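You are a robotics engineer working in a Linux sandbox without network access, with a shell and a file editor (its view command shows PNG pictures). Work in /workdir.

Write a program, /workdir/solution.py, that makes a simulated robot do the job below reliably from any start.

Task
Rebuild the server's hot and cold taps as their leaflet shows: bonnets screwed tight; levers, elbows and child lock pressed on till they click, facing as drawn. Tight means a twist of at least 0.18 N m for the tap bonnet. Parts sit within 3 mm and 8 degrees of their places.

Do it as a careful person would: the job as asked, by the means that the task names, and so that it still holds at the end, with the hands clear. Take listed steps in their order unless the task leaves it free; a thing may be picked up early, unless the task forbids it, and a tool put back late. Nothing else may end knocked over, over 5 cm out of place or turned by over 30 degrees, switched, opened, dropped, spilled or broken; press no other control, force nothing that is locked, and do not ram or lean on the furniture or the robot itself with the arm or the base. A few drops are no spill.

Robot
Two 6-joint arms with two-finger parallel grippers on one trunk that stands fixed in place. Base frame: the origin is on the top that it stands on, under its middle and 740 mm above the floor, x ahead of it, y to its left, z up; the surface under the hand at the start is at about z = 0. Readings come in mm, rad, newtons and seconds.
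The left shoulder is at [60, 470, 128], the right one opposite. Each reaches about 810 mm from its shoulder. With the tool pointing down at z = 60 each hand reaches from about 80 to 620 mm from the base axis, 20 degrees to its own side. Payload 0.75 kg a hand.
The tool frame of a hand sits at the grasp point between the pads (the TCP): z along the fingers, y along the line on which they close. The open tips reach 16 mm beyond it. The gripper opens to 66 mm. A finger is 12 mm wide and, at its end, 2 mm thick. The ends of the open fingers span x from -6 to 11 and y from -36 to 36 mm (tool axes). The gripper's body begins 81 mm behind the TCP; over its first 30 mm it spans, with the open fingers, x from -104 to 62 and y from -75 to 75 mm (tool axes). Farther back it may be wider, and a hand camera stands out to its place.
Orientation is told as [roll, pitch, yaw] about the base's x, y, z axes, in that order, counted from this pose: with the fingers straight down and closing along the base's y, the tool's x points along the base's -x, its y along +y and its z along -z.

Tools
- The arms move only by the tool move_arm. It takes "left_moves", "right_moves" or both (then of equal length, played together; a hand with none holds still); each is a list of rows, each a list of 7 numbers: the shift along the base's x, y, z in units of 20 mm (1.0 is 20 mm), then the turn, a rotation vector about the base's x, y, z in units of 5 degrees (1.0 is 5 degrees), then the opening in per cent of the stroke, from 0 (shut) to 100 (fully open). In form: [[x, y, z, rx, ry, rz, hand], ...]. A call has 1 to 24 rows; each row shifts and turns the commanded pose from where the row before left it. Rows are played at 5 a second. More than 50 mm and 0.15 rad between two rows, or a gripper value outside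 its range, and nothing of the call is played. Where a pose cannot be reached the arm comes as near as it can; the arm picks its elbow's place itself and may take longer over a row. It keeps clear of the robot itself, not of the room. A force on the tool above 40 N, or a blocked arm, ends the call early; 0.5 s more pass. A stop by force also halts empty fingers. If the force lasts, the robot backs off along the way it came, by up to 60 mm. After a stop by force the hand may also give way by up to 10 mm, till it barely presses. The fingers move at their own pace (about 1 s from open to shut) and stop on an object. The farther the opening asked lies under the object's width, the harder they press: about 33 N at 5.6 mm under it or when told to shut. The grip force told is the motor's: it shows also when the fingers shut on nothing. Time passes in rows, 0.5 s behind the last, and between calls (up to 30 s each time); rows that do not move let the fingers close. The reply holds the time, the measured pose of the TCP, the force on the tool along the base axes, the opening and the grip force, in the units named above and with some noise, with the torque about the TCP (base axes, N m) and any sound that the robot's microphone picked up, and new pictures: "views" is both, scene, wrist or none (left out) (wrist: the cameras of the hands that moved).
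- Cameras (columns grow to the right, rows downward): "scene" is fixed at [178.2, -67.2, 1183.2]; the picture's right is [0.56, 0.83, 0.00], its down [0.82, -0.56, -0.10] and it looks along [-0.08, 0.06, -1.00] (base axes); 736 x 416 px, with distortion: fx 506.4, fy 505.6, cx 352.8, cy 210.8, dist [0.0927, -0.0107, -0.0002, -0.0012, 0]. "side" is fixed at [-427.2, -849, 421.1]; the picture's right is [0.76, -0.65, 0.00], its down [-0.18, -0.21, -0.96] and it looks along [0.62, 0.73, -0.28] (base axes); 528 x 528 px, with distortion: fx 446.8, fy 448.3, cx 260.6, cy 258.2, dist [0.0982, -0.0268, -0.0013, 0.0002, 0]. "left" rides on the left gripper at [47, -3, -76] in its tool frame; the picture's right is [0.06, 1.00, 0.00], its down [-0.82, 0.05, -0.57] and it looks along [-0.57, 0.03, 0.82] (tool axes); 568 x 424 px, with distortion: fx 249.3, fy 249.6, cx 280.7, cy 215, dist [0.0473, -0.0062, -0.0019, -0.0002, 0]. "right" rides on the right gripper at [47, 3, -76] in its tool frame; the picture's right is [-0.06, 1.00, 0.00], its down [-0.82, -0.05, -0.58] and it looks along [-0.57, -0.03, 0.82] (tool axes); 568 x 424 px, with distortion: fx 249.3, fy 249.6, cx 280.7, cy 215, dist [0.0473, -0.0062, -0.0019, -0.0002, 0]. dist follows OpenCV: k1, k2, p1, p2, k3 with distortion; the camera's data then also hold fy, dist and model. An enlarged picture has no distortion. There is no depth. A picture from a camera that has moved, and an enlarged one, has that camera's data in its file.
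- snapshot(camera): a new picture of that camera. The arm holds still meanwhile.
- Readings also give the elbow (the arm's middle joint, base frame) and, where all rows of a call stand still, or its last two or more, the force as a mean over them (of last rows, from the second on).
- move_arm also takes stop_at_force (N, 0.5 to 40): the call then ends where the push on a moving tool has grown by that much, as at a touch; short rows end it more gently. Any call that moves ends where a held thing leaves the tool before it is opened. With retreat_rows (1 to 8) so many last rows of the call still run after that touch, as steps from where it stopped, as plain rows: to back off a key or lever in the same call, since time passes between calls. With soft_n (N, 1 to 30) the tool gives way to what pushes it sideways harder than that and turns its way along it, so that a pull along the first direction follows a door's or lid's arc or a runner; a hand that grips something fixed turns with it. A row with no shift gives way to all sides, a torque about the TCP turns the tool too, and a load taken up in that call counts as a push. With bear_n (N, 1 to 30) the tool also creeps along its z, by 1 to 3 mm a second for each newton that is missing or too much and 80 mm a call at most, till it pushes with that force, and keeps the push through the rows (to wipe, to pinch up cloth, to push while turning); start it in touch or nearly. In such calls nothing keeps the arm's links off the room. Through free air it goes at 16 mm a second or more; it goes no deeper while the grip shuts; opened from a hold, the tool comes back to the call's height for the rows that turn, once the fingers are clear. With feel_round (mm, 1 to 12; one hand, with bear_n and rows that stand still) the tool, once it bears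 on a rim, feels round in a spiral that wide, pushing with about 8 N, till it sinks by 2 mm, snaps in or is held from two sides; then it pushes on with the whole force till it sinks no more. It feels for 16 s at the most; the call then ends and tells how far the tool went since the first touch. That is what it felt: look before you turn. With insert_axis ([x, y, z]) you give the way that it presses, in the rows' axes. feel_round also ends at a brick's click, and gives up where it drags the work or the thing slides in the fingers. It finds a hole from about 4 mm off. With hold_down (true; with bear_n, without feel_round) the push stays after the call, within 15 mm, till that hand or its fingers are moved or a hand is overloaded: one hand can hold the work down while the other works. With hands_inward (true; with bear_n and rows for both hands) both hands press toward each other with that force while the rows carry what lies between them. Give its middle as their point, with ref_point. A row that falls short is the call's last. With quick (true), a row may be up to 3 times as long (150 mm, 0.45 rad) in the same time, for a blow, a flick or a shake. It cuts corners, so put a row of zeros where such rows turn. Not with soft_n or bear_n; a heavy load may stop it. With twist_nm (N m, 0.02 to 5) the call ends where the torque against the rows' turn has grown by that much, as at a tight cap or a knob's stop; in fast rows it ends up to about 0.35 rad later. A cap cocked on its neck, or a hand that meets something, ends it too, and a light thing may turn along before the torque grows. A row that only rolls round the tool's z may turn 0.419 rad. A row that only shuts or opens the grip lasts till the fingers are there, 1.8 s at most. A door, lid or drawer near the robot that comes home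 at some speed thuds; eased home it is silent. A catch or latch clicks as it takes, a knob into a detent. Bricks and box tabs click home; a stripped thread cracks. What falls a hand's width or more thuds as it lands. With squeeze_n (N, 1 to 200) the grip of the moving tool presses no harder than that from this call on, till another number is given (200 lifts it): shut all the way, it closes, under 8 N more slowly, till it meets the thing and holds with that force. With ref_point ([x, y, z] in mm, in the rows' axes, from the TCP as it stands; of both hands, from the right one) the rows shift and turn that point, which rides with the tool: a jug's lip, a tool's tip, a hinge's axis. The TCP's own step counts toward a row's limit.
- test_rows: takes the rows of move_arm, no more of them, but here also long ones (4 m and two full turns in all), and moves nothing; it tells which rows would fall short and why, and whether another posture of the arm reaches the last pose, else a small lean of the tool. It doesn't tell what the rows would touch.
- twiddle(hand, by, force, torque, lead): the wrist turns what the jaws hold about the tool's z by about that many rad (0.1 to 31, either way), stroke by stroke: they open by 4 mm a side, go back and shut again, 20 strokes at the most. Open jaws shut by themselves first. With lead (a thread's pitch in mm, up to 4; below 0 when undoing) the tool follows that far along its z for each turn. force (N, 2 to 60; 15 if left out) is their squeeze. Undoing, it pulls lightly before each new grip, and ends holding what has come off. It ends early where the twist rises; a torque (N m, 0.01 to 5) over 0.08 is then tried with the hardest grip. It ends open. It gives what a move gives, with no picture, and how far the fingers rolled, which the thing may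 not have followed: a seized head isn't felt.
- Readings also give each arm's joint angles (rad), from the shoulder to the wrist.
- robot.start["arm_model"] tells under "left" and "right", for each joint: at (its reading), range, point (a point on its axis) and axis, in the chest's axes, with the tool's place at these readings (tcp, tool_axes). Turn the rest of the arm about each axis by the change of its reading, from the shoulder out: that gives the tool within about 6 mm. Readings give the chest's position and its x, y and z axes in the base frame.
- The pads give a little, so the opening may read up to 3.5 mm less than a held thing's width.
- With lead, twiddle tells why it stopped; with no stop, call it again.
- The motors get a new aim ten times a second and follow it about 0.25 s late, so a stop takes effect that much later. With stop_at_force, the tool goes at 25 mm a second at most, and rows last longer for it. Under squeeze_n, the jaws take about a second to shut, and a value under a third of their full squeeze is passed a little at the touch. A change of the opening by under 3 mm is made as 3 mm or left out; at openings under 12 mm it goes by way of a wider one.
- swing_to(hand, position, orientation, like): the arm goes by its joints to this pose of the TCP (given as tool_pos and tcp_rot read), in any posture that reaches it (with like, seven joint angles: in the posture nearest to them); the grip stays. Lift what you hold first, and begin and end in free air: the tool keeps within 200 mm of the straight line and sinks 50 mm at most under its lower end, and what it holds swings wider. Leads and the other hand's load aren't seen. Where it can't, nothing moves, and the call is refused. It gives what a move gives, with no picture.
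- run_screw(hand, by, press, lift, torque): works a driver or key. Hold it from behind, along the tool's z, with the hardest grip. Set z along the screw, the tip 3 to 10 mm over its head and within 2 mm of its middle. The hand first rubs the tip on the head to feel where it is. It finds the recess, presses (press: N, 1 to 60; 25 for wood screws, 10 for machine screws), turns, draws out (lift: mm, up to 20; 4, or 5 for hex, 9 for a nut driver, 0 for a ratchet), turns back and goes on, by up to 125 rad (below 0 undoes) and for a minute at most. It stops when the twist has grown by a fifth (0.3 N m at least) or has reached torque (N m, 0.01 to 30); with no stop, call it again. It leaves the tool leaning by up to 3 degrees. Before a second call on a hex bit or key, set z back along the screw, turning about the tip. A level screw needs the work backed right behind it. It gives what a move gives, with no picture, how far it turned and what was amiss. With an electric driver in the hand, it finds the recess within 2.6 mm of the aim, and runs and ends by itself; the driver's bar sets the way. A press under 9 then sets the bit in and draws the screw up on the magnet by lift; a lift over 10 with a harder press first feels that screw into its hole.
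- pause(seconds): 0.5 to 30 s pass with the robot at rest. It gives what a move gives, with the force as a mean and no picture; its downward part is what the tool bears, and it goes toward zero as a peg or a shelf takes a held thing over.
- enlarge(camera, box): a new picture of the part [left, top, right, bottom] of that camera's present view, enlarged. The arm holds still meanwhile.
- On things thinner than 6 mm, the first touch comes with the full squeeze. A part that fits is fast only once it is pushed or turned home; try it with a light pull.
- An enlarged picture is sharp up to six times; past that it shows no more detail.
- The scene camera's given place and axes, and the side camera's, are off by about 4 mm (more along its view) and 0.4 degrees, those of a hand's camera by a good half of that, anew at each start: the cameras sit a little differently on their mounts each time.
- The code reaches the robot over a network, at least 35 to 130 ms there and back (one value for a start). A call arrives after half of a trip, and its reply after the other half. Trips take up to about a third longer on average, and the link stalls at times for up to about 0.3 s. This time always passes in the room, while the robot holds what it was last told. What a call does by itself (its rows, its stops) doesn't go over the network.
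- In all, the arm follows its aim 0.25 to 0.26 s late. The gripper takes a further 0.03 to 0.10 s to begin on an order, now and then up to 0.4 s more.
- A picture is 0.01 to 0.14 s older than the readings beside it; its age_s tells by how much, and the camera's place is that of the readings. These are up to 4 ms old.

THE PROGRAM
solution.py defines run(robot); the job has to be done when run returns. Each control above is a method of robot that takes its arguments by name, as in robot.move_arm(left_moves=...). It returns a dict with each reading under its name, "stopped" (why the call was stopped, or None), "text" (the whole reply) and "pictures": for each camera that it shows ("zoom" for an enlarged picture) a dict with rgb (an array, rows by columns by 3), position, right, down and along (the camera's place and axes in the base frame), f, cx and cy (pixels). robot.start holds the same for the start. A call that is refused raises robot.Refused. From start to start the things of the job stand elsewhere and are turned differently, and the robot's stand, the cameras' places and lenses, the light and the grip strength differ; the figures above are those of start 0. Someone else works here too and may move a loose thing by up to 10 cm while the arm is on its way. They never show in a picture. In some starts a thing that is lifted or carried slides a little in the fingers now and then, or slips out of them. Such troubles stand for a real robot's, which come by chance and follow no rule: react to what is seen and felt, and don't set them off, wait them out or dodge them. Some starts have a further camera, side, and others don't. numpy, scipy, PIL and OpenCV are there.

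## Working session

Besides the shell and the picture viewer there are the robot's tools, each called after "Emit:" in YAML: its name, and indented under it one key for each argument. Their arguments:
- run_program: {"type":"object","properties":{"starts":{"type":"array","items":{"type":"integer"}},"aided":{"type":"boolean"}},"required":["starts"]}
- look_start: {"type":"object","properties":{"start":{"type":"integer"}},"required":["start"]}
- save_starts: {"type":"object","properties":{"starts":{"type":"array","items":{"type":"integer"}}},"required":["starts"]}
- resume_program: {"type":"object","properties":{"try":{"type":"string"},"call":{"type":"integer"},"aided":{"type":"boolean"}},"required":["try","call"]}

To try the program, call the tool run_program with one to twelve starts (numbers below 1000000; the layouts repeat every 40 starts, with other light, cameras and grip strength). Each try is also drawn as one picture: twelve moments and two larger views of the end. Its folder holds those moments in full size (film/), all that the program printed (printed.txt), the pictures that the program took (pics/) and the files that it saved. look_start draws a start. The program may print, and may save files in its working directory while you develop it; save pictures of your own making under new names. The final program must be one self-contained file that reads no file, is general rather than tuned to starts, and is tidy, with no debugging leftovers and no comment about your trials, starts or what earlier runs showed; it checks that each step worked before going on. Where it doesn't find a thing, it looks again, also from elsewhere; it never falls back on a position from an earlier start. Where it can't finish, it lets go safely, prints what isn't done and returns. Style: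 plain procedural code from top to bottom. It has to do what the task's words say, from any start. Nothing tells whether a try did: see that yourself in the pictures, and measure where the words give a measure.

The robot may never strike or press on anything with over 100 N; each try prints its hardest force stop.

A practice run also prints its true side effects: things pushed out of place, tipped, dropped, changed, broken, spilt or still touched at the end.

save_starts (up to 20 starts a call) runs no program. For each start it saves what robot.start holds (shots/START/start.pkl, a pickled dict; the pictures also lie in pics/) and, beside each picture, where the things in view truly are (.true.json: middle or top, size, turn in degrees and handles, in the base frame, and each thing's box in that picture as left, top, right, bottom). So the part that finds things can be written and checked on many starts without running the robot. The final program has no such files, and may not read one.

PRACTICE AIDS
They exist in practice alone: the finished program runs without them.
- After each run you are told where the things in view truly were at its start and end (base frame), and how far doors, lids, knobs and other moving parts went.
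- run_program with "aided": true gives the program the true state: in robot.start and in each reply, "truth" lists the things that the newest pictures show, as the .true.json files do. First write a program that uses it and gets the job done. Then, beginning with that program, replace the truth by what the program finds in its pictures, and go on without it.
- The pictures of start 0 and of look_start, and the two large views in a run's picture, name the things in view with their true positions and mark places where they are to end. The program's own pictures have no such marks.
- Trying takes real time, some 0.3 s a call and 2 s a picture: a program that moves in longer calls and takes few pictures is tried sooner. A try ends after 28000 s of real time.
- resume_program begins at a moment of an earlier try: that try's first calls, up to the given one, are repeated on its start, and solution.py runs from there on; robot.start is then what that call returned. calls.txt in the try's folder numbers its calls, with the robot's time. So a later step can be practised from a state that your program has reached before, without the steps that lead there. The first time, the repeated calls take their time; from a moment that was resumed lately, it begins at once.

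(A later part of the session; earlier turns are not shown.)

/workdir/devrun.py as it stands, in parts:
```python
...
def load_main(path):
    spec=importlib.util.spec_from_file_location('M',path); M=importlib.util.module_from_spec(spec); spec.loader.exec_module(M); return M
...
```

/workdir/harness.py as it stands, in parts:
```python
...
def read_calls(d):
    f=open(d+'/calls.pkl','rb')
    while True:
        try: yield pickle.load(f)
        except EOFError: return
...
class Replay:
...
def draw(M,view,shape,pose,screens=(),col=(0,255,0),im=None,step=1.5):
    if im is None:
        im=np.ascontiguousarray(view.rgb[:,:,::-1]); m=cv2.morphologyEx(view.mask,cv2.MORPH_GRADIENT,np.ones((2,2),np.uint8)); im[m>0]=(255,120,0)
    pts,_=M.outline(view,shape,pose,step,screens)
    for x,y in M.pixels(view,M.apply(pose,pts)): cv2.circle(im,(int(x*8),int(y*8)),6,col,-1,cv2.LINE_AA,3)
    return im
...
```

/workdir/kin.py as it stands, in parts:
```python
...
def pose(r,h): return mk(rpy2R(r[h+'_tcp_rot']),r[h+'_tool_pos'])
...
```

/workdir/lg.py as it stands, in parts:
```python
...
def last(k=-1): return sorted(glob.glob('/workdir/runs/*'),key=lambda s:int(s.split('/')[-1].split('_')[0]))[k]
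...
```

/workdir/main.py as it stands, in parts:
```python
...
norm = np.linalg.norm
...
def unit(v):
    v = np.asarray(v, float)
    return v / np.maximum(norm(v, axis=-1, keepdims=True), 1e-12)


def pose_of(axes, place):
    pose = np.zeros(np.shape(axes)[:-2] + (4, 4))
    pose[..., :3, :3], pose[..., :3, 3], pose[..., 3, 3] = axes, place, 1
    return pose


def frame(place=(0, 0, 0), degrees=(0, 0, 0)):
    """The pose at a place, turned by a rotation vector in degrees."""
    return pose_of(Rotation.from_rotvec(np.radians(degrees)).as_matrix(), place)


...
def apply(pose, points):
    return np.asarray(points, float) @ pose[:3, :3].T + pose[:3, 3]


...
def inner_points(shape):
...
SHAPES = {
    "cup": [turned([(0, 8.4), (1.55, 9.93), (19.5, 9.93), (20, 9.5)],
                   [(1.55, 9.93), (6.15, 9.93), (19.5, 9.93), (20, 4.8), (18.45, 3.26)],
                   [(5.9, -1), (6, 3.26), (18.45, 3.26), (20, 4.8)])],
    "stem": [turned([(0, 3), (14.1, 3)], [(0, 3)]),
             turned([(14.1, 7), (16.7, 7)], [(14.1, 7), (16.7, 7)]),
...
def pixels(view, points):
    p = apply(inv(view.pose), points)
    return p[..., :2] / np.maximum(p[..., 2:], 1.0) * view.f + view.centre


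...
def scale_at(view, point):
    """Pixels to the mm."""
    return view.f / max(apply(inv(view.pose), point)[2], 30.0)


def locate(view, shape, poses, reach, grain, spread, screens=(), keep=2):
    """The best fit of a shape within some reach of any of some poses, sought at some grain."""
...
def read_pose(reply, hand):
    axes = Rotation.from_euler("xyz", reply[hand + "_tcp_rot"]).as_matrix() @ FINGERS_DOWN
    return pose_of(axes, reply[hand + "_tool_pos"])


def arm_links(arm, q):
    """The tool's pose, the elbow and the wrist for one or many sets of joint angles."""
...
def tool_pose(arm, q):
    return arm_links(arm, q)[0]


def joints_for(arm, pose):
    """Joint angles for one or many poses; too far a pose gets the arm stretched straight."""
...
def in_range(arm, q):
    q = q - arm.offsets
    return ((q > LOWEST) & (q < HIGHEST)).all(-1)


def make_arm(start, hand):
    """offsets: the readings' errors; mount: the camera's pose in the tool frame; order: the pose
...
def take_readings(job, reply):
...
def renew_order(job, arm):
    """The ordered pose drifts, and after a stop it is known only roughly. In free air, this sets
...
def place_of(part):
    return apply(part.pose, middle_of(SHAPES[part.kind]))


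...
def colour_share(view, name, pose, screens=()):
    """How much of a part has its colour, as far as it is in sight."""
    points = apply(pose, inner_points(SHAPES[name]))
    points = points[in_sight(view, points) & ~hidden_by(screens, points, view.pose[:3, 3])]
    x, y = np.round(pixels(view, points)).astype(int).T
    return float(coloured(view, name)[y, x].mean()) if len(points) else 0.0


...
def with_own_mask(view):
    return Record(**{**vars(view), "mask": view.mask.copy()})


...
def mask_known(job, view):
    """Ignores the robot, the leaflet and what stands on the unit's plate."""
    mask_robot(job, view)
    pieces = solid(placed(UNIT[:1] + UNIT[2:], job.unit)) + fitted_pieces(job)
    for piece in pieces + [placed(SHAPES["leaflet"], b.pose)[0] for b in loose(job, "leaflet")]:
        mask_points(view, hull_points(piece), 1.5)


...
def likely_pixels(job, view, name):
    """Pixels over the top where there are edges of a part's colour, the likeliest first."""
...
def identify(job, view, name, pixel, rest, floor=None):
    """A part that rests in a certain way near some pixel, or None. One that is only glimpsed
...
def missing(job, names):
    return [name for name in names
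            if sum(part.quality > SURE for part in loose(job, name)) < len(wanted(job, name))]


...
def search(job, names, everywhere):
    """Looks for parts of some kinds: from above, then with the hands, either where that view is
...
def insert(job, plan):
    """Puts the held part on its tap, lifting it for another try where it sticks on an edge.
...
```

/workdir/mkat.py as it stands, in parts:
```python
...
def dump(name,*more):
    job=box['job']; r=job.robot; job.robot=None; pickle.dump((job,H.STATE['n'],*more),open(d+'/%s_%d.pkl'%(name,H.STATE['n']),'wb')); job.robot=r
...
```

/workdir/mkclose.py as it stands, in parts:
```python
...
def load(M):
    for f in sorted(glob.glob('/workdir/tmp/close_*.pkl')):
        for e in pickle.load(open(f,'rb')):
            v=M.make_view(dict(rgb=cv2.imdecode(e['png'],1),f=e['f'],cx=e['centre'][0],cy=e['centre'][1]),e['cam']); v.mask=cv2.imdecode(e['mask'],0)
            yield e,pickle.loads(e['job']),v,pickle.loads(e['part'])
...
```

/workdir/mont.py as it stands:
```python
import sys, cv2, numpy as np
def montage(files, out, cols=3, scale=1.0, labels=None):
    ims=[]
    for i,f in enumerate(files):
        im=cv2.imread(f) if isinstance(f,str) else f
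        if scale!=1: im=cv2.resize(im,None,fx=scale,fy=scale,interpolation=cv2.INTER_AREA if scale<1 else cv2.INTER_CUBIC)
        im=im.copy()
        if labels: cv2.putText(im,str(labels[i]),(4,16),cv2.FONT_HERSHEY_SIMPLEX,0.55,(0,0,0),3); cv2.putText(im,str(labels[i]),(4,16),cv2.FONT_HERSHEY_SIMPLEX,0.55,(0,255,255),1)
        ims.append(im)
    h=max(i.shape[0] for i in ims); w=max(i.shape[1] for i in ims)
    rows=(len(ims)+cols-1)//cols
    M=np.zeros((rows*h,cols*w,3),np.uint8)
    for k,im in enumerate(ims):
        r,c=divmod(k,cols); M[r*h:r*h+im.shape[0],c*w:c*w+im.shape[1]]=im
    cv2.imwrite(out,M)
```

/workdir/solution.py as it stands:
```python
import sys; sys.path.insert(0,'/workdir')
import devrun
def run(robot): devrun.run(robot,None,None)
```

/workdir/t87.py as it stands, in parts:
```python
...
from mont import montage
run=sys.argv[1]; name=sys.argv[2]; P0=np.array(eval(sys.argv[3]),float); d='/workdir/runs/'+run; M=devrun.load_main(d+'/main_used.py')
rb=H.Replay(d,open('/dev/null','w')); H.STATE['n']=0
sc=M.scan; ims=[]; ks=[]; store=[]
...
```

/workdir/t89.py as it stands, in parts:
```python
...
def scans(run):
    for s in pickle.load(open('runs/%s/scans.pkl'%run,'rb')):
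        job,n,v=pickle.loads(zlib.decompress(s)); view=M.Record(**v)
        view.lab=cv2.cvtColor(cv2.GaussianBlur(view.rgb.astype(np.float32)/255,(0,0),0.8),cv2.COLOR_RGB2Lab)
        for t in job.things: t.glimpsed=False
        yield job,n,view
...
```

View /workdir/tmp/a.png

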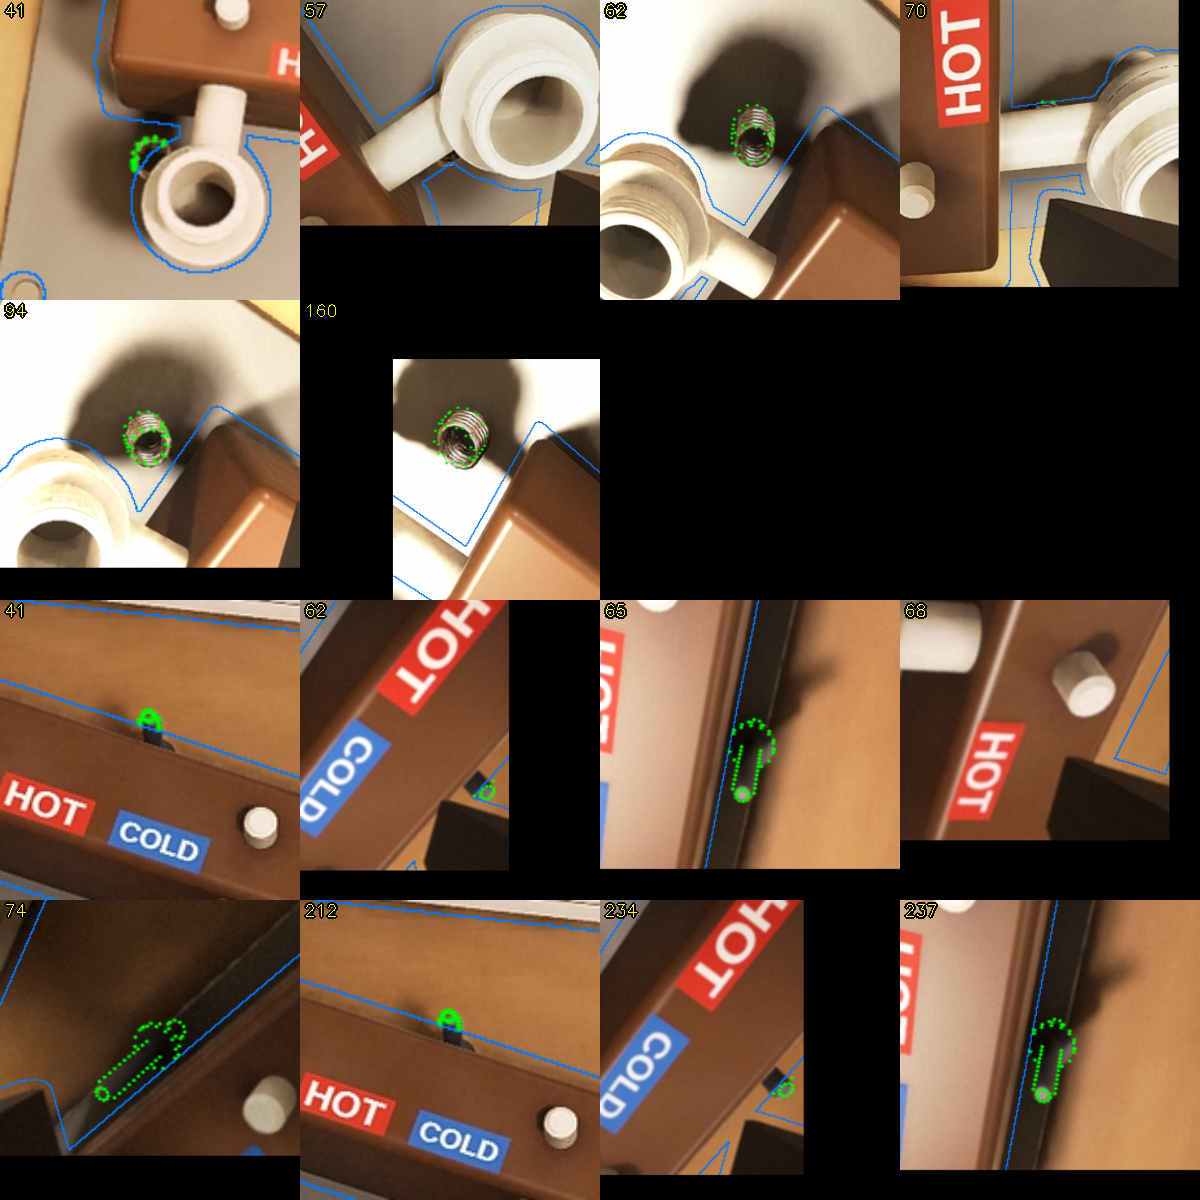

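```bash
cd /workdir && cat > t92.py <<'E'
import sys,pickle,harness as H,devrun,numpy as np,cv2
from mont import montage
M=devrun.load_main('main.py'); sys.modules['M']=M
S=[pickle.loads(s) for s in pickle.load(open('tmp/s1075.pkl','rb'))]
P0=np.array([320,10,4.])
for job,n,view in S:
    if n not in (62,94,160): continue
    M.mask_known(job,view); u=M.pixels(view,P0+[0,0,8])
    pk=M.likely_pixels(job,view,'spring'); p=min(pk,key=lambda p:np.linalg.norm(p-u))
    f=M.locate(view,M.SHAPES['spring'],[M.frame(P0)],6,0.8,(4,4,.7,1,1,7))
    pts=M.apply(f.pose,M.inner_points(M.SHAPES['spring'])); x,y=np.round(M.pixels(view,pts)).astype(int).T; lab=view.lab[y,x]
    print(n,p,u,M.identify(job,view,'spring',p,M.UPRIGHT) and 'ident',f.quality,M.colour_share(view,'spring',f.pose),np.percentile(lab[:,0],[10,50,90]),np.percentile(np.hypot(lab[:,1],lab[:,2]),[10,50,90]))
    r=M.identify(job,view,'spring',p,M.UPRIGHT); print(r and (r.quality,M.place_of(r)), [(t.kind,M.place_of(t).round(),round(t.quality,2)) for t in job.things if np.linalg.norm(M.place_of(t)-P0)<40], job.found_empty)
S=[pickle.loads(s) for s in pickle.load(open('tmp/s1079.pkl','rb'))]
P0=np.array([383,38,4.]); ims=[]; ks=[]
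for job,n,view in S:
    if n not in (41,65,74,237,246,363,408): continue
    u=M.pixels(view,P0+[0,0,25]); s=int(45*M.scale_at(view,P0)); x,y=u.astype(int)
    im=cv2.copyMakeBorder(np.ascontiguousarray(view.rgb[:,:,::-1]),s,s,s,s,0)[y:y+2*s,x:x+2*s]
    im=(np.clip(im/90.,0,1)**0.8*255).astype(np.uint8)
    ims.append(cv2.resize(im,(300,300))); ks.append(n)
montage(ims,'tmp/a.png',4,1,ks)
E
./py t92.py
```

```text
62 [282 165] [279.95 152.37] ident 0.6592949854329848 0.9375 [25.77 41.11 58.  ] [11.4  14.38 21.16]
(0.6632791552409268, array([321.51,   9.23,  11.06])) [] [array([ 159.91, -240.95,    7.16])]
94 [388 299] [387.68 295.56] ident 0.7196805303448813 0.7083333333333334 [29.76 54.27 76.3 ] [13.19 20.58 27.54]
(0.7307121747485197, array([320.68,   9.74,  11.18])) [('spring', array([322.,   9.,  11.]), np.float64(0.86))] [array([ 159.91, -240.95,    7.16])]
160 [81 94] [69.57 81.41] ident 0.7169821251168967 0.9375 [15.4  57.03 79.25] [ 8.67 14.5  22.34]
(0.7113304435042236, array([321.04,   9.95,  11.19])) [('spring', array([321.,  10.,  11.]), np.float64(0.93))] [array([ 159.91, -240.95,    7.16])]
```

View /workdir/tmp/a.png

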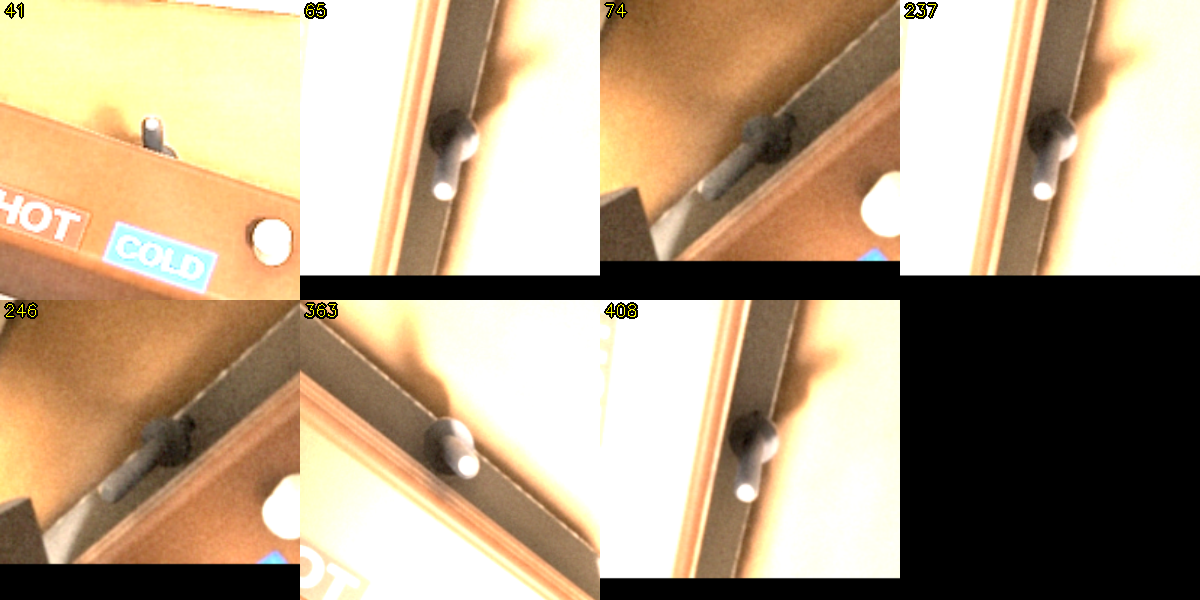

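```bash
cd /workdir && ./py - <<'E'
import sys,pickle,harness as H,devrun,numpy as np,cv2
M=devrun.load_main('main.py'); sys.modules['M']=M
S=[pickle.loads(s) for s in pickle.load(open('tmp/s1075.pkl','rb'))]
for job,n,view in S[1:]:
    print(n,M.missing(job,M.KINDS))
print([(t.kind,M.place_of(t).round().tolist(),round(float(t.quality),2)) for t in job.things])
E
```

```text
57 ['spring', 'elbow']
62 ['spring', 'elbow']
70 ['elbow']
94 ['elbow']
160 ['elbow']
[('leaflet', [595.0, -30.0, 132.0], 1.0), ('block', [372.0, 159.0, 9.0], 0.7), ('blue lever', [186.0, 327.0, 9.0], 0.96), ('block', [254.0, -324.0, 9.0], 0.65), ('elbow', [184.0, -90.0, 10.0], 0.86), ('ring', [263.0, -372.0, 20.0], 0.79), ('cup', [355.0, -426.0, 10.0], 0.8), ('stem', [157.0, -247.0, 26.0], 1.07), ('cup', [449.0, 60.0, 10.0], 1.1), ('red lever', [434.0, -216.0, 13.0], 1.15), ('spring', [320.0, -236.0, 7.0], 1.05), ('stem', [470.0, 5.0, 26.0], 1.09), ('spring', [321.0, 10.0, 11.0], 0.93), ('bonnet', [231.0, 203.0, 12.0], 1.01), ('ring', [382.0, 208.0, 21.0], 1.0), ('lock', [90.0, -312.0, 7.0], 1.09), ('bonnet', [21.0, -312.0, 12.0], 0.97)]
```

```bash
cd /workdir && cat > t93.py <<'E'
"""dev: replay up to call N; for every scan, why a true part is or isn't identified"""
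import sys,pickle,harness as H,devrun,numpy as np,cv2
from mont import montage
run=sys.argv[1]; name=sys.argv[2]; P0=np.array(eval(sys.argv[3]),float); N=int(sys.argv[4]); d='/workdir/runs/'+run; M=devrun.load_main(d+'/main_used.py'); sys.modules['M']=M
rb=H.Replay(d,open('/dev/null','w')); H.STATE['n']=0
sc=M.scan; ims=[]; ks=[]; store=[]; last={}
loc=M.locate
def locate(*a,**k):
    last['f']=loc(*a,**k); return last['f']
M.locate=locate
def scan(job,view,*a):
    if H.STATE['n']>N: raise SystemExit
    u=M.pixels(view,P0)
    if (u>0).all() and (u<view.size).all():
        r=job.robot; job.robot=None; store.append(pickle.dumps((job,H.STATE['n'],view))); job.robot=r
        pickle.dump(store,open('tmp/scans.pkl','wb'))
        v=M.with_own_mask(view); M.mask_known(job,v); pk=M.likely_pixels(job,v,name); sc_=M.scale_at(v,P0)
        p=min(pk,key=lambda p:np.linalg.norm(p-u)) if pk else u; out=[]; best=None
        for rest in M.KINDS[name].rests:
            r=M.identify(job,v,name,p,rest); f=last['f']; out.append('%s q%.2f c%.2f'%('OK' if r else '--',f.quality,M.colour_share(v,name,f.pose)))
            if best is None or f.quality>best.quality: best=f
        pts=M.apply(best.pose,M.inner_points(M.SHAPES[name])); x,y=np.clip(np.round(M.pixels(v,pts)).astype(int),0,np.array(v.size)-1).T; lab=v.lab[y,x]
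        print(H.STATE['n'],'scale %.1f peak %d'%(sc_,np.linalg.norm(p-u)/sc_),out,'L',np.percentile(lab[:,0],[20,80]).round(),'C',np.percentile(np.hypot(lab[:,1],lab[:,2]),[20,80]).round(),'h',np.percentile(np.degrees(np.arctan2(lab[:,2],lab[:,1])),[20,80]).round(),flush=True)
        im=H.draw(M,v,M.SHAPES[name],best.pose,(),step=3); s=int(50*sc_); im=cv2.copyMakeBorder(im,s,s,s,s,0); x,y=u.astype(int)
        ims.append(cv2.resize(im[y:y+2*s,x:x+2*s],(300,300))); ks.append(H.STATE['n']); montage(ims,'tmp/a.png',4,1,ks)
    return sc(job,view,*a)
M.scan=scan
try: M.run(rb)
except BaseException as e: print(repr(e))
E
./py t93.py 061_start1075 elbow "(197,30,10)" 125
```

```text
42 scale 1.6 peak 2 ['-- q0.40 c0.56', '-- q0.45 c0.55', '-- q0.41 c0.61', '-- q0.47 c0.48', 'OK q0.51 c0.62'] L [59. 74.] C [66. 73.] h [57. 72.]
94 scale 3.1 peak 8 ['-- q0.43 c0.08', '-- q0.85 c0.21', '-- q0.44 c0.31', '-- q0.34 c0.12', '-- q0.42 c0.19'] L [72. 90.] C [67. 73.] h [67. 94.]
SystemExit()
```

View /workdir/tmp/a.png

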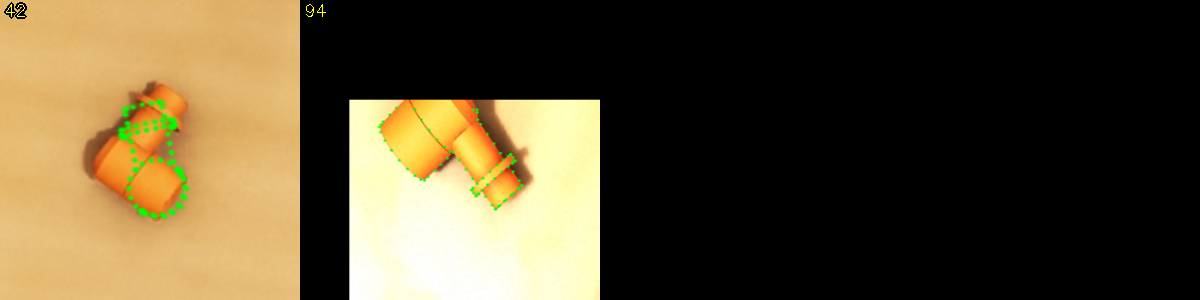

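```bash
cd /workdir && cat > t94.py <<'E'
"""dev: all self-collision stops, and the clearances by my model"""
import sys,pickle,glob,re,os,harness as H,devrun,numpy as np
M=devrun.load_main('main.py')
out=[]
for d in sorted(glob.glob('runs/0[4-6]*_start*')):
    if not os.path.exists(d+'/calls.pkl') or not os.path.exists(d+'/out.txt'): continue
    if "meet the robot's body" not in open(d+'/out.txt').read(): continue
    it=H.read_calls(d); start=next(it)[2]
    if 'arm_model' not in start or 'left' not in start.get('pictures',{}): continue
    arms={h:M.make_arm(start,h) for h in M.HANDS}; prev=start
    for n,(name,kw,r) in enumerate(it,1):
        if isinstance(r,str): continue
        if name=='move_arm' and "meet the robot's body" in r['text']:
            h='left' if 'left_moves' in kw else 'right'; a=arms[h]
            out.append(dict(run=d[5:],n=n,hand=h,q=M.joints_for(a,M.read_pose(r,h)),w=r[h+'_width'],arm=a))
        if 'left_tool_pos' in r: prev=r
pickle.dump([{**o,'arm':{k:v for k,v in vars(o['arm']).items() if k!='lens'}} for o in out],open('tmp/self.pkl','wb'))
for o in out:
    a=o['arm']; pose,el,wr=M.arm_links(a,o['q']); print(o['run'],o['n'],o['hand'],o['q'].round(2),'w%.0f'%o['w'],'tcp',pose[:3,3].round(),'r%.0f'%np.linalg.norm((pose[:3,3]-a.shoulder)[:2]))
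E
./py t94.py | cut -c1-150 | awk 'NR<=90'; grep -h "look True" runs/05[3-9]*/out.txt runs/06*/out.txt | wc -l
```

```text
042_start1008 632 right [ 1.36 -0.5   2.55 -0.18  1.26 -0.95] w32 tcp [ 124. -337.   89.] r147
042_start1016 671 left [-2.24 -0.25  2.56  0.6   1.42  0.48] w48 tcp [ 75. 310.  90.] r161
042_start1016 676 left [-2.21 -0.25  2.57  0.61  1.39 -2.67] w49 tcp [ 80. 307.  87.] r164
043_start1015 604 left [-0.88 -0.33  2.69 -0.77  0.61 -1.8 ] w47 tcp [144. 243.  45.] r242
043_start1016 625 left [-2.22 -0.13  2.59  0.6   1.29  0.42] w47 tcp [ 72. 308.  58.] r162
043_start1016 630 left [-2.2  -0.25  2.57  0.62  1.4  -2.66] w47 tcp [ 82. 308.  88.] r164
043_start1020 514 right [0.6  0.01 2.56 0.59 1.23 0.32] w47 tcp [ 108. -311.   34.] r166
043_start1020 524 right [ 0.61  0.    2.56  0.59  1.22 -2.81] w47 tcp [ 107. -309.   34.] r168
053_start1025 793 left [-0.9  -0.31  2.62  0.13  1.03  0.42] w31 tcp [169. 369.  34.] r149
053_start1025 800 left [-1.13 -0.47  2.5   0.26  1.37  0.71] w30 tcp [164. 366. 102.] r148
053_start1025 810 left [-0.94 -0.44  2.59  0.16  1.17 -2.5 ] w31 tcp [168. 371.  67.] r146
055_start1043 633 left [-0.31 -0.37  2.7  -0.65  1.02 -1.18] w47 tcp [168. 327.  52.] r179
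055_start1043 643 left [-0.07 -0.28  2.71 -0.82  1.2   2.29] w47 tcp [171. 325.  68.] r182
055_start1048 794 right [ 1.34 -0.48  2.56 -0.18  1.23 -0.94] w30 tcp [ 126. -336.   83.] r150
057_start1055 967 left [-0.89 -0.32  2.68 -0.79  0.6  -1.8 ] w46 tcp [143. 240.  44.] r245
057_start1056 708 left [-2.22 -0.24  2.56  0.6   1.41  0.49] w47 tcp [ 76. 307.  88.] r163
057_start1056 718 left [-2.21 -0.15  2.61  0.62  1.28 -2.73] w47 tcp [ 79. 308.  58.] r163
057_start1060 580 right [0.6  0.02 2.55 0.59 1.24 0.32] w47 tcp [ 111. -308.   35.] r169
057_start1060 592 right [ 0.61  0.01  2.56  0.6   1.23 -2.81] w47 tcp [ 107. -308.   35.] r169
061_start1069 339 right [ 0.09 -0.69  2.58 -0.04  1.27  0.63] w36 tcp [ 194. -467.  103.] r134
061_start1069 348 right [ 0.11 -0.44  2.68 -0.04  1.06  0.13] w16 tcp [ 189. -462.   41.] r129
061_start1069 355 right [ 0.04 -0.61  2.55 -0.13  1.33  2.45] w15 tcp [ 195. -490.  104.] r136
061_start1069 362 right [-0.11 -0.59  2.53  0.06  1.31  0.92] w33 tcp [ 200. -475.  104.] r140
061_start1069 369 right [ 0.26 -0.51  2.5  -0.12  1.43 -0.22] w27 tcp [ 186. -462.  105.] r126
061_start1069 376 right [ 0.09 -0.7   2.58 -0.04  1.27  0.63] w36 tcp [ 196. -466.  104.] r136
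061_start1069 385 right [ 0.11 -0.42  2.69 -0.04  1.03  0.13] w16 tcp [ 191. -462.   37.] r131
061_start1069 392 right [ 0.04 -0.59  2.57 -0.14  1.28  2.45] w15 tcp [ 196. -491.   95.] r138
061_start1069 399 right [-0.11 -0.59  2.53  0.06  1.31  0.92] w36 tcp [ 201. -475.  104.] r141
061_start1069 406 right [ 0.25 -0.51  2.51 -0.12  1.42 -0.22] w21 tcp [ 186. -463.  104.] r127
061_start1069 413 right [ 0.08 -0.69  2.59 -0.04  1.26  0.62] w34 tcp [ 197. -467.  102.] r137
061_start1069 422 right [ 0.11 -0.42  2.69 -0.04  1.02  0.13] w15 tcp [ 192. -462.   36.] r132
061_start1069 429 right [ 0.04 -0.6   2.56 -0.14  1.29  2.45] w15 tcp [ 196. -491.   98.] r138
061_start1069 436 right [-0.11 -0.59  2.53  0.06  1.3   0.92] w31 tcp [ 202. -475.  103.] r142
061_start1069 443 right [ 0.26 -0.5   2.5  -0.12  1.42 -0.22] w22 tcp [ 188. -461.  104.] r128
061_start1069 450 right [ 0.08 -0.69  2.59 -0.04  1.25  0.63] w36 tcp [ 197. -467.  101.] r137
061_start1069 459 right [ 0.11 -0.43  2.69 -0.04  1.04  0.13] w15 tcp [ 190. -463.   38.] r130
061_start1069 466 right [ 0.05 -0.6   2.56 -0.14  1.29  2.45] w15 tcp [ 196. -490.   98.] r137
061_start1069 473 right [-0.11 -0.59  2.53  0.06  1.31  0.92] w36 tcp [ 201. -475.  103.] r141
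061_start1069 480 right [ 0.26 -0.5   2.51 -0.12  1.42 -0.22] w24 tcp [ 186. -462.  104.] r127
061_start1069 487 right [ 0.08 -0.67  2.6  -0.04  1.22  0.62] w30 tcp [ 199. -467.   95.] r139
061_start1075 179 left [-1.85 -0.01  1.64 -0.07  1.27  0.45] w66 tcp [-65.  85. 221.] r405
061_start1075 184 left [-1.85 -0.01  1.63 -0.07  1.27  0.45] w66 tcp [-65.  83. 222.] r406
061_start1075 192 left [-1.85 -0.01  1.62 -0.07  1.26  0.45] w66 tcp [-65.  81. 225.] r408
061_start1075 194 left [-1.85 -0.01  1.62 -0.07  1.26  0.45] w66 tcp [-65.  81. 225.] r408
061_start1075 203 left [-1.85 -0.01  1.62 -0.07  1.26  0.45] w66 tcp [-65.  81. 226.] r409
061_start1075 205 left [-1.85 -0.01  1.62 -0.07  1.26  0.45] w66 tcp [-65.  81. 226.] r409
061_start1075 210 left [-1.85 -0.01  1.62 -0.07  1.27  0.45] w66 tcp [-65.  81. 226.] r409
061_start1075 215 left [-1.85 -0.01  1.62 -0.07  1.26  0.45] w66 tcp [-65.  81. 227.] r409
061_start1075 220 left [-1.85 -0.01  1.62 -0.07  1.26  0.45] w66 tcp [-65.  81. 227.] r409
061_start1075 227 left [-1.85 -0.01  1.62 -0.07  1.26  0.45] w66 tcp [-65.  80. 227.] r410
061_start1075 229 left [-1.85 -0.01  1.62 -0.07  1.26  0.45] w66 tcp [-65.  80. 227.] r410
061_start1075 234 left [-1.85 -0.02  1.62 -0.07  1.26  0.46] w66 tcp [-65.  80. 227.] r410
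061_start1075 243 left [-1.85 -0.02  1.62 -0.08  1.26  0.46] w66 tcp [-65.  80. 227.] r410
061_start1075 245 left [-1.85 -0.02  1.62 -0.08  1.26  0.46] w66 tcp [-65.  80. 227.] r410
061_start1075 247 left [-1.85 -0.02  1.62 -0.07  1.26  0.46] w66 tcp [-65.  80. 227.] r410
061_start1075 249 left [-1.85 -0.02  1.62 -0.07  1.26  0.46] w66 tcp [-65.  80. 227.] r410
061_start1075 251 left [-1.85 -0.02  1.62 -0.07  1.26  0.46] w66 tcp [-65.  80. 227.] r410
1726
```

```bash
cd /workdir && cat > exp22.py <<'E'
"""dev: probe the robot's own self-collision limit with test_rows"""
import sys; sys.path.insert(0,'/workdir')
import numpy as np, pickle, re, devrun
from scipy.spatial.transform import Rotation as R
def run(robot):
    M=devrun.load_main('/workdir/main.py'); arm=M.make_arm(robot.start,'right')
    job=M.Record(robot=robot,arms=[M.make_arm(robot.start,'left'),arm],clicks=0); M.take_readings(job,robot.start); M.renew_order(job,arm)
    rng=np.random.default_rng(0); out=[]
    def rows(poses,w):
        last=arm.order; rr=[]
        for p in poses:
            rr.append([float(x) for x in np.r_[(p[:3,3]-last[:3,3])/20,np.degrees(R.from_matrix(p[:3,:3]@last[:3,:3].T).as_rotvec())/5,w]]); last=p
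        return rr
    def probe(tag,poses):
        q0=M.joints_for(arm,arm.order); q1=M.joints_for(arm,poses[0])
        if not M.in_range(arm,q1): return
        lead=M.tool_pose(arm,np.linspace(q0,q1,5)[1:-1])
        r=robot.test_rows(right_moves=rows(list(lead)+list(poses),50.)); out.append((tag,np.array(poses),r['text']))
        if len(out)<4: print(r['text'])
    for i in range(330):
        yaw=rng.uniform(-0.3,1.9); d=np.array([np.cos(yaw),np.sin(yaw),0]); z=rng.choice([15,15,40,70,110,170,250])
        lean=rng.uniform(-45,45); side=rng.choice([0,1])*rng.uniform(-45,45); roll=rng.uniform(-150,150)
        ax=R.from_rotvec(d*np.radians(side)).as_matrix()@R.from_rotvec(np.cross(d,[0,0,1])*np.radians(lean)).as_matrix()@R.from_rotvec([0,0,yaw+np.radians(roll)]).as_matrix()@M.FINGERS_DOWN
        r0=260+150*max(np.sin(np.radians(lean)),-0.5)
        probe(('shoulder',yaw,z,lean,side,roll),[M.pose_of(ax,arm.shoulder*[1,1,0]+d*r+[0,0,z]) for r in r0-9*np.arange(21)])
    for i in range(150):
        t=np.array([rng.uniform(-160,100),0,rng.choice([20,60,120,200,300])]); d=M.unit((t-arm.shoulder)*[1,1,0]); yaw=np.arctan2(d[1],d[0])
        lean=rng.uniform(-30,45); roll=rng.uniform(-150,150)
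        ax=R.from_rotvec(np.cross(d,[0,0,1])*np.radians(lean)).as_matrix()@R.from_rotvec([0,0,yaw+np.radians(roll)]).as_matrix()@M.FINGERS_DOWN
        probe(('mast',yaw,t[2],lean,0,roll),[M.pose_of(ax,t-d*r) for r in 200-10*np.arange(21)])
    pickle.dump((out,robot.start),open('probe.pkl','wb')); print(len(out))
E
printf "import sys; sys.path.insert(0,'/workdir')\nfrom exp22 import run\n" > solution.py
```

```text
(no output)
```

Emit:
run_program:
  starts: [1069]
  aided: true

```text
start 1069: the program ran to its end; ended at 53 s after 413 calls; force stops 0; side effects: none; picture: runs/062_start1069/film.png
truly, at the start (base frame, mm): valve cup middle [297.0, 280.0, 10.0], turned -84.0 degrees; valve stem middle [277.0, -129.0, 26.0], turned -148.0 degrees; valve spring middle [358.0, 146.0, 8.0], turned 99.0 degrees; sealing ring middle [226.0, 289.0, 21.0], turned -93.0 degrees; valve cup middle [191.0, -406.0, 10.0], turned -167.0 degrees; valve stem middle [277.0, -172.0, 26.0], turned -105.0 degrees; valve spring middle [206.0, -171.0, 8.0], turned -81.0 degrees; sealing ring middle [263.0, -334.0, 21.0], turned -106.0 degrees; tap bonnet middle [337.0, -10.0, 12.0], turned 58.0 degrees; red tap lever middle [130.0, -265.0, 13.0], turned 120.0 degrees; inlet elbow middle [14.0, 250.0, 8.0], turned 124.0 degrees; tap bonnet middle [353.0, -105.0, 12.0], turned -102.0 degrees; blue tap lever middle [27.0, 96.0, 10.0], turned -173.0 degrees; inlet elbow middle [50.0, -66.0, 8.0], turned 176.0 degrees; child lock button middle [-89.0, -215.0, 7.0], turned -162.0 degrees; tap leaflet middle [502.0, -67.0, 133.0], turned -86.0 degrees
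truly, at the end (base frame, mm): valve cup middle [297.0, 280.0, 10.0], turned -84.0 degrees; valve stem middle [277.0, -129.0, 26.0], turned -148.0 degrees; valve spring middle [358.0, 146.0, 8.0], turned 99.0 degrees; sealing ring middle [226.0, 289.0, 21.0], turned -93.0 degrees; valve cup middle [191.0, -406.0, 10.0], turned -167.0 degrees; valve stem middle [277.0, -172.0, 26.0], turned -105.0 degrees; valve spring middle [206.0, -171.0, 8.0], turned -81.0 degrees; sealing ring middle [263.0, -334.0, 21.0], turned -106.0 degrees; tap bonnet middle [337.0, -10.0, 12.0], turned 58.0 degrees; red tap lever middle [130.0, -265.0, 13.0], turned 120.0 degrees; inlet elbow middle [14.0, 250.0, 8.0], turned 124.0 degrees; tap bonnet middle [353.0, -105.0, 12.0], turned -102.0 degrees; blue tap lever middle [27.0, 96.0, 10.0], turned -173.0 degrees; inlet elbow middle [50.0, -66.0, 8.0], turned 176.0 degrees; child lock button middle [-89.0, -215.0, 7.0], turned -162.0 degrees; tap leaflet middle [502.0, -67.0, 133.0], turned -86.0 degrees
right hand would fall short: row 9, 10, 11, 12, 13, 14, 15, 16, 17, 18, 19, 20, 21, 22, 23, 24 (row 9: the arm would meet the robot's body; short by 10.0 mm and 0.0 rad; no clear posture reaches the last pose from here)
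right hand would fall short: row 20, 21, 22, 23, 24 (row 20: the arm would meet the robot's body; short by 7.0 mm and 0.0 rad; no clear posture reaches the last pose from here)
every row is in reach
412
```

```bash
cd /workdir && cat > t95.py <<'E'
import sys,pickle,re,devrun,numpy as np
M=devrun.load_main('main.py'); np.set_printoptions(precision=1,suppress=True,linewidth=200)
out,start=pickle.load(open('runs/062_start1069/probe.pkl','rb')); arm=M.make_arm(start,'right')
B=[]; from collections import Counter; C=Counter()
for tag,poses,text in out:
    m=re.search(r"\(row (\d+): ([^;]*); short by ([\d.]+) mm",text)
    C[tag[0],m and m.group(2)]+=1
    if m and 'body' in m.group(2) and int(m.group(1))>4:
        k=int(m.group(1))-4; s=float(m.group(3)); d=M.unit(poses[0][:3,3]-poses[1][:3,3])
        B.append((tag,M.frame(d*s)@poses[k],poses[:k]))
print(C,len(B))
pickle.dump((B,[ (t,p) for t,p,x in out if 'every row' in x]),open('tmp/B.pkl','wb'))
for tag,p,_ in sorted([b for b in B if b[0][0]=='shoulder' and b[0][4]==0],key=lambda b:(b[0][2],b[0][3]))[::2]:
    q=M.joints_for(arm,p); _,el,wr=M.arm_links(arm,q); rel=lambda x:np.array([np.linalg.norm((x-arm.shoulder)[:2]),x[2]])
    print('z%d lean%4d roll%4d'%(tag[2],tag[3],tag[5]),'tcp',rel(p[:3,3]),'body',rel(M.apply(p,(0,0,-110))),'wrist',rel(wr),'q1 %.2f q2 %.2f'%(q[1],q[2]))
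E
./py t95.py
```

```text
Counter({('shoulder', "the arm would meet the robot's body"): 191, ('mast', "the arm would meet the robot's body"): 94, ('shoulder', None): 80, ('mast', None): 35, ('shoulder', 'joint 5 at its end (1 is at the shoulder)'): 8, ('mast', 'joint 5 at its end (1 is at the shoulder)'): 4}) 276
z15 lean -38 roll 110 tcp [144.  15.] body [212.3 101.2] wrist [268.  171.6] q1 0.13 q2 2.41
z15 lean -37 roll-112 tcp [145.  15.] body [212.  102.3] wrist [266.6 173.4] q1 0.12 q2 2.41
z15 lean -27 roll  22 tcp [132.7  15. ] body [183.5 112.5] wrist [225.  192.1] q1 -0.05 q2 2.55
z15 lean -23 roll-125 tcp [148.4  15. ] body [192.1 116. ] wrist [227.7 198.3] q1 -0.07 q2 2.53
z15 lean -20 roll 104 tcp [147.7  15. ] body [186.8 117.8] wrist [218.7 201.7] q1 -0.11 q2 2.56
z15 lean -12 roll  -9 tcp [135.6  15. ] body [158.6 122.6] wrist [177.4 210.3] q1 -0.27 q2 2.68
z15 lean  -8 roll -81 tcp [163.9  15. ] body [179.4 123.9] wrist [192.  212.7] q1 -0.23 q2 2.63
z15 lean  -1 roll -71 tcp [179.5  15. ] body [182.1 125. ] wrist [184.2 214.7] q1 -0.27 q2 2.65
z15 lean   0 roll-122 tcp [175.8  15. ] body [174.5 125. ] wrist [173.4 214.7] q1 -0.30 q2 2.69
z15 lean   1 roll  83 tcp [174.9  15. ] body [172.8 125. ] wrist [171.1 214.7] q1 -0.31 q2 2.69
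z15 lean   5 roll  18 tcp [170.1  15. ] body [159.8 124.5] wrist [151.3 213.8] q1 -0.39 q2 2.76
z15 lean   7 roll-108 tcp [192.2  15. ] body [178.1 124.1] wrist [166.6 213.1] q1 -0.32 q2 2.71
z15 lean   8 roll -32 tcp [175.1  15. ] body [158.9 123.8] wrist [145.7 212.5] q1 -0.41 q2 2.77
z15 lean  15 roll  34 tcp [192.7  15. ] body [163.6 121.1] wrist [139.8 207.6] q1 -0.41 q2 2.80
z15 lean  19 roll   0 tcp [197.4  15. ] body [160.4 118.6] wrist [130.3 203.1] q1 -0.43 q2 2.84
z15 lean  20 roll 119 tcp [215.2  15. ] body [176.2 117.9] wrist [144.4 201.8] q1 -0.36 q2 2.80
z40 lean -36 roll 144 tcp [143.  40.] body [208.6 128.3] wrist [262.  200.4] q1 0.02 q2 2.41
z40 lean -13 roll  -8 tcp [129.6  40. ] body [155.6 146.9] wrist [176.7 234.1] q1 -0.36 q2 2.64
z40 lean -10 roll-145 tcp [153.9  40. ] body [173.  148.3] wrist [188.7 236.7] q1 -0.33 q2 2.60
z40 lean   2 roll -25 tcp [155.9  40. ] body [150.8 149.9] wrist [146.7 239.5] q1 -0.51 q2 2.72
z40 lean   5 roll  79 tcp [170.1  40. ] body [159.  149.4] wrist [150.  238.7] q1 -0.49 q2 2.71
z40 lean  15 roll -95 tcp [189.4  40. ] body [160.5 146.1] wrist [136.9 232.7] q1 -0.53 q2 2.76
z70 lean -41 roll  93 tcp [150.  70.] body [222.6 152.6] wrist [281.8 220. ] q1 0.02 q2 2.32
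z70 lean -37 roll  64 tcp [154.  70.] body [220.9 157.3] wrist [275.5 228.5] q1 -0.02 q2 2.33
z70 lean -32 roll  74 tcp [146.  70.] body [205.4 162.6] wrist [253.9 238.1] q1 -0.11 q2 2.39
z70 lean -24 roll  43 tcp [148.8  70. ] body [193.7 170.4] wrist [230.3 252.3] q1 -0.22 q2 2.44
z70 lean -15 roll  45 tcp [142.7  70. ] body [172.3 176. ] wrist [196.4 262.4] q1 -0.37 q2 2.53
z70 lean  -8 roll 148 tcp [138.7  70. ] body [154.3 178.9] wrist [167.1 267.7] q1 -0.50 q2 2.60
z70 lean  -1 roll  82 tcp [164.4  70. ] body [166.3 180. ] wrist [167.9 269.7] q1 -0.50 q2 2.60
z70 lean  12 roll  61 tcp [166.3  70. ] body [141.9 177.2] wrist [121.9 264.7] q1 -0.70 q2 2.72
z70 lean  20 roll-105 tcp [184.  70.] body [145.9 173.2] wrist [114.8 257.3] q1 -0.72 q2 2.76
z70 lean  25 roll  35 tcp [173.7  70. ] body [126.3 169.2] wrist [ 87.6 250.2] q1 -0.86 q2 2.84
z110 lean -39 roll-123 tcp [100. 110.] body [169.7 195.1] wrist [226.6 264.5] q1 -0.27 q2 2.43
z110 lean -34 roll  94 tcp [ 94. 110.] body [156.2 200.7] wrist [206.9 274.8] q1 -0.36 q2 2.47
z110 lean -32 roll   7 tcp [ 80. 110.] body [139.7 202.4] wrist [188.3 277.8] q1 -0.44 q2 2.52
z110 lean -27 roll-137 tcp [ 92.2 110. ] body [142.6 207.7] wrist [183.8 287.4] q1 -0.47 q2 2.51
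z110 lean -23 roll -20 tcp [ 85.2 110. ] body [128.3 211.2] wrist [163.5 293.7] q1 -0.57 q2 2.55
z110 lean -17 roll   5 tcp [ 79. 110.] body [111.3 215.2] wrist [137.6 300.9] q1 -0.70 q2 2.59
z110 lean  -8 roll   9 tcp [ 81.6 110. ] body [ 97.3 218.9] wrist [110.1 307.7] q1 -0.84 q2 2.63
z110 lean  -3 roll-141 tcp [ 91.8 110. ] body [ 99.3 219.7] wrist [105.4 309.3] q1 -0.86 q2 2.63
z170 lean -44 roll 147 tcp [ 52. 170.] body [129.2 248.3] wrist [192.2 312.2] q1 -0.48 q2 2.43
z170 lean -26 roll   7 tcp [ 38.4 170. ] body [ 87.2 268.6] wrist [127.1 349. ] q1 -0.79 q2 2.47
```

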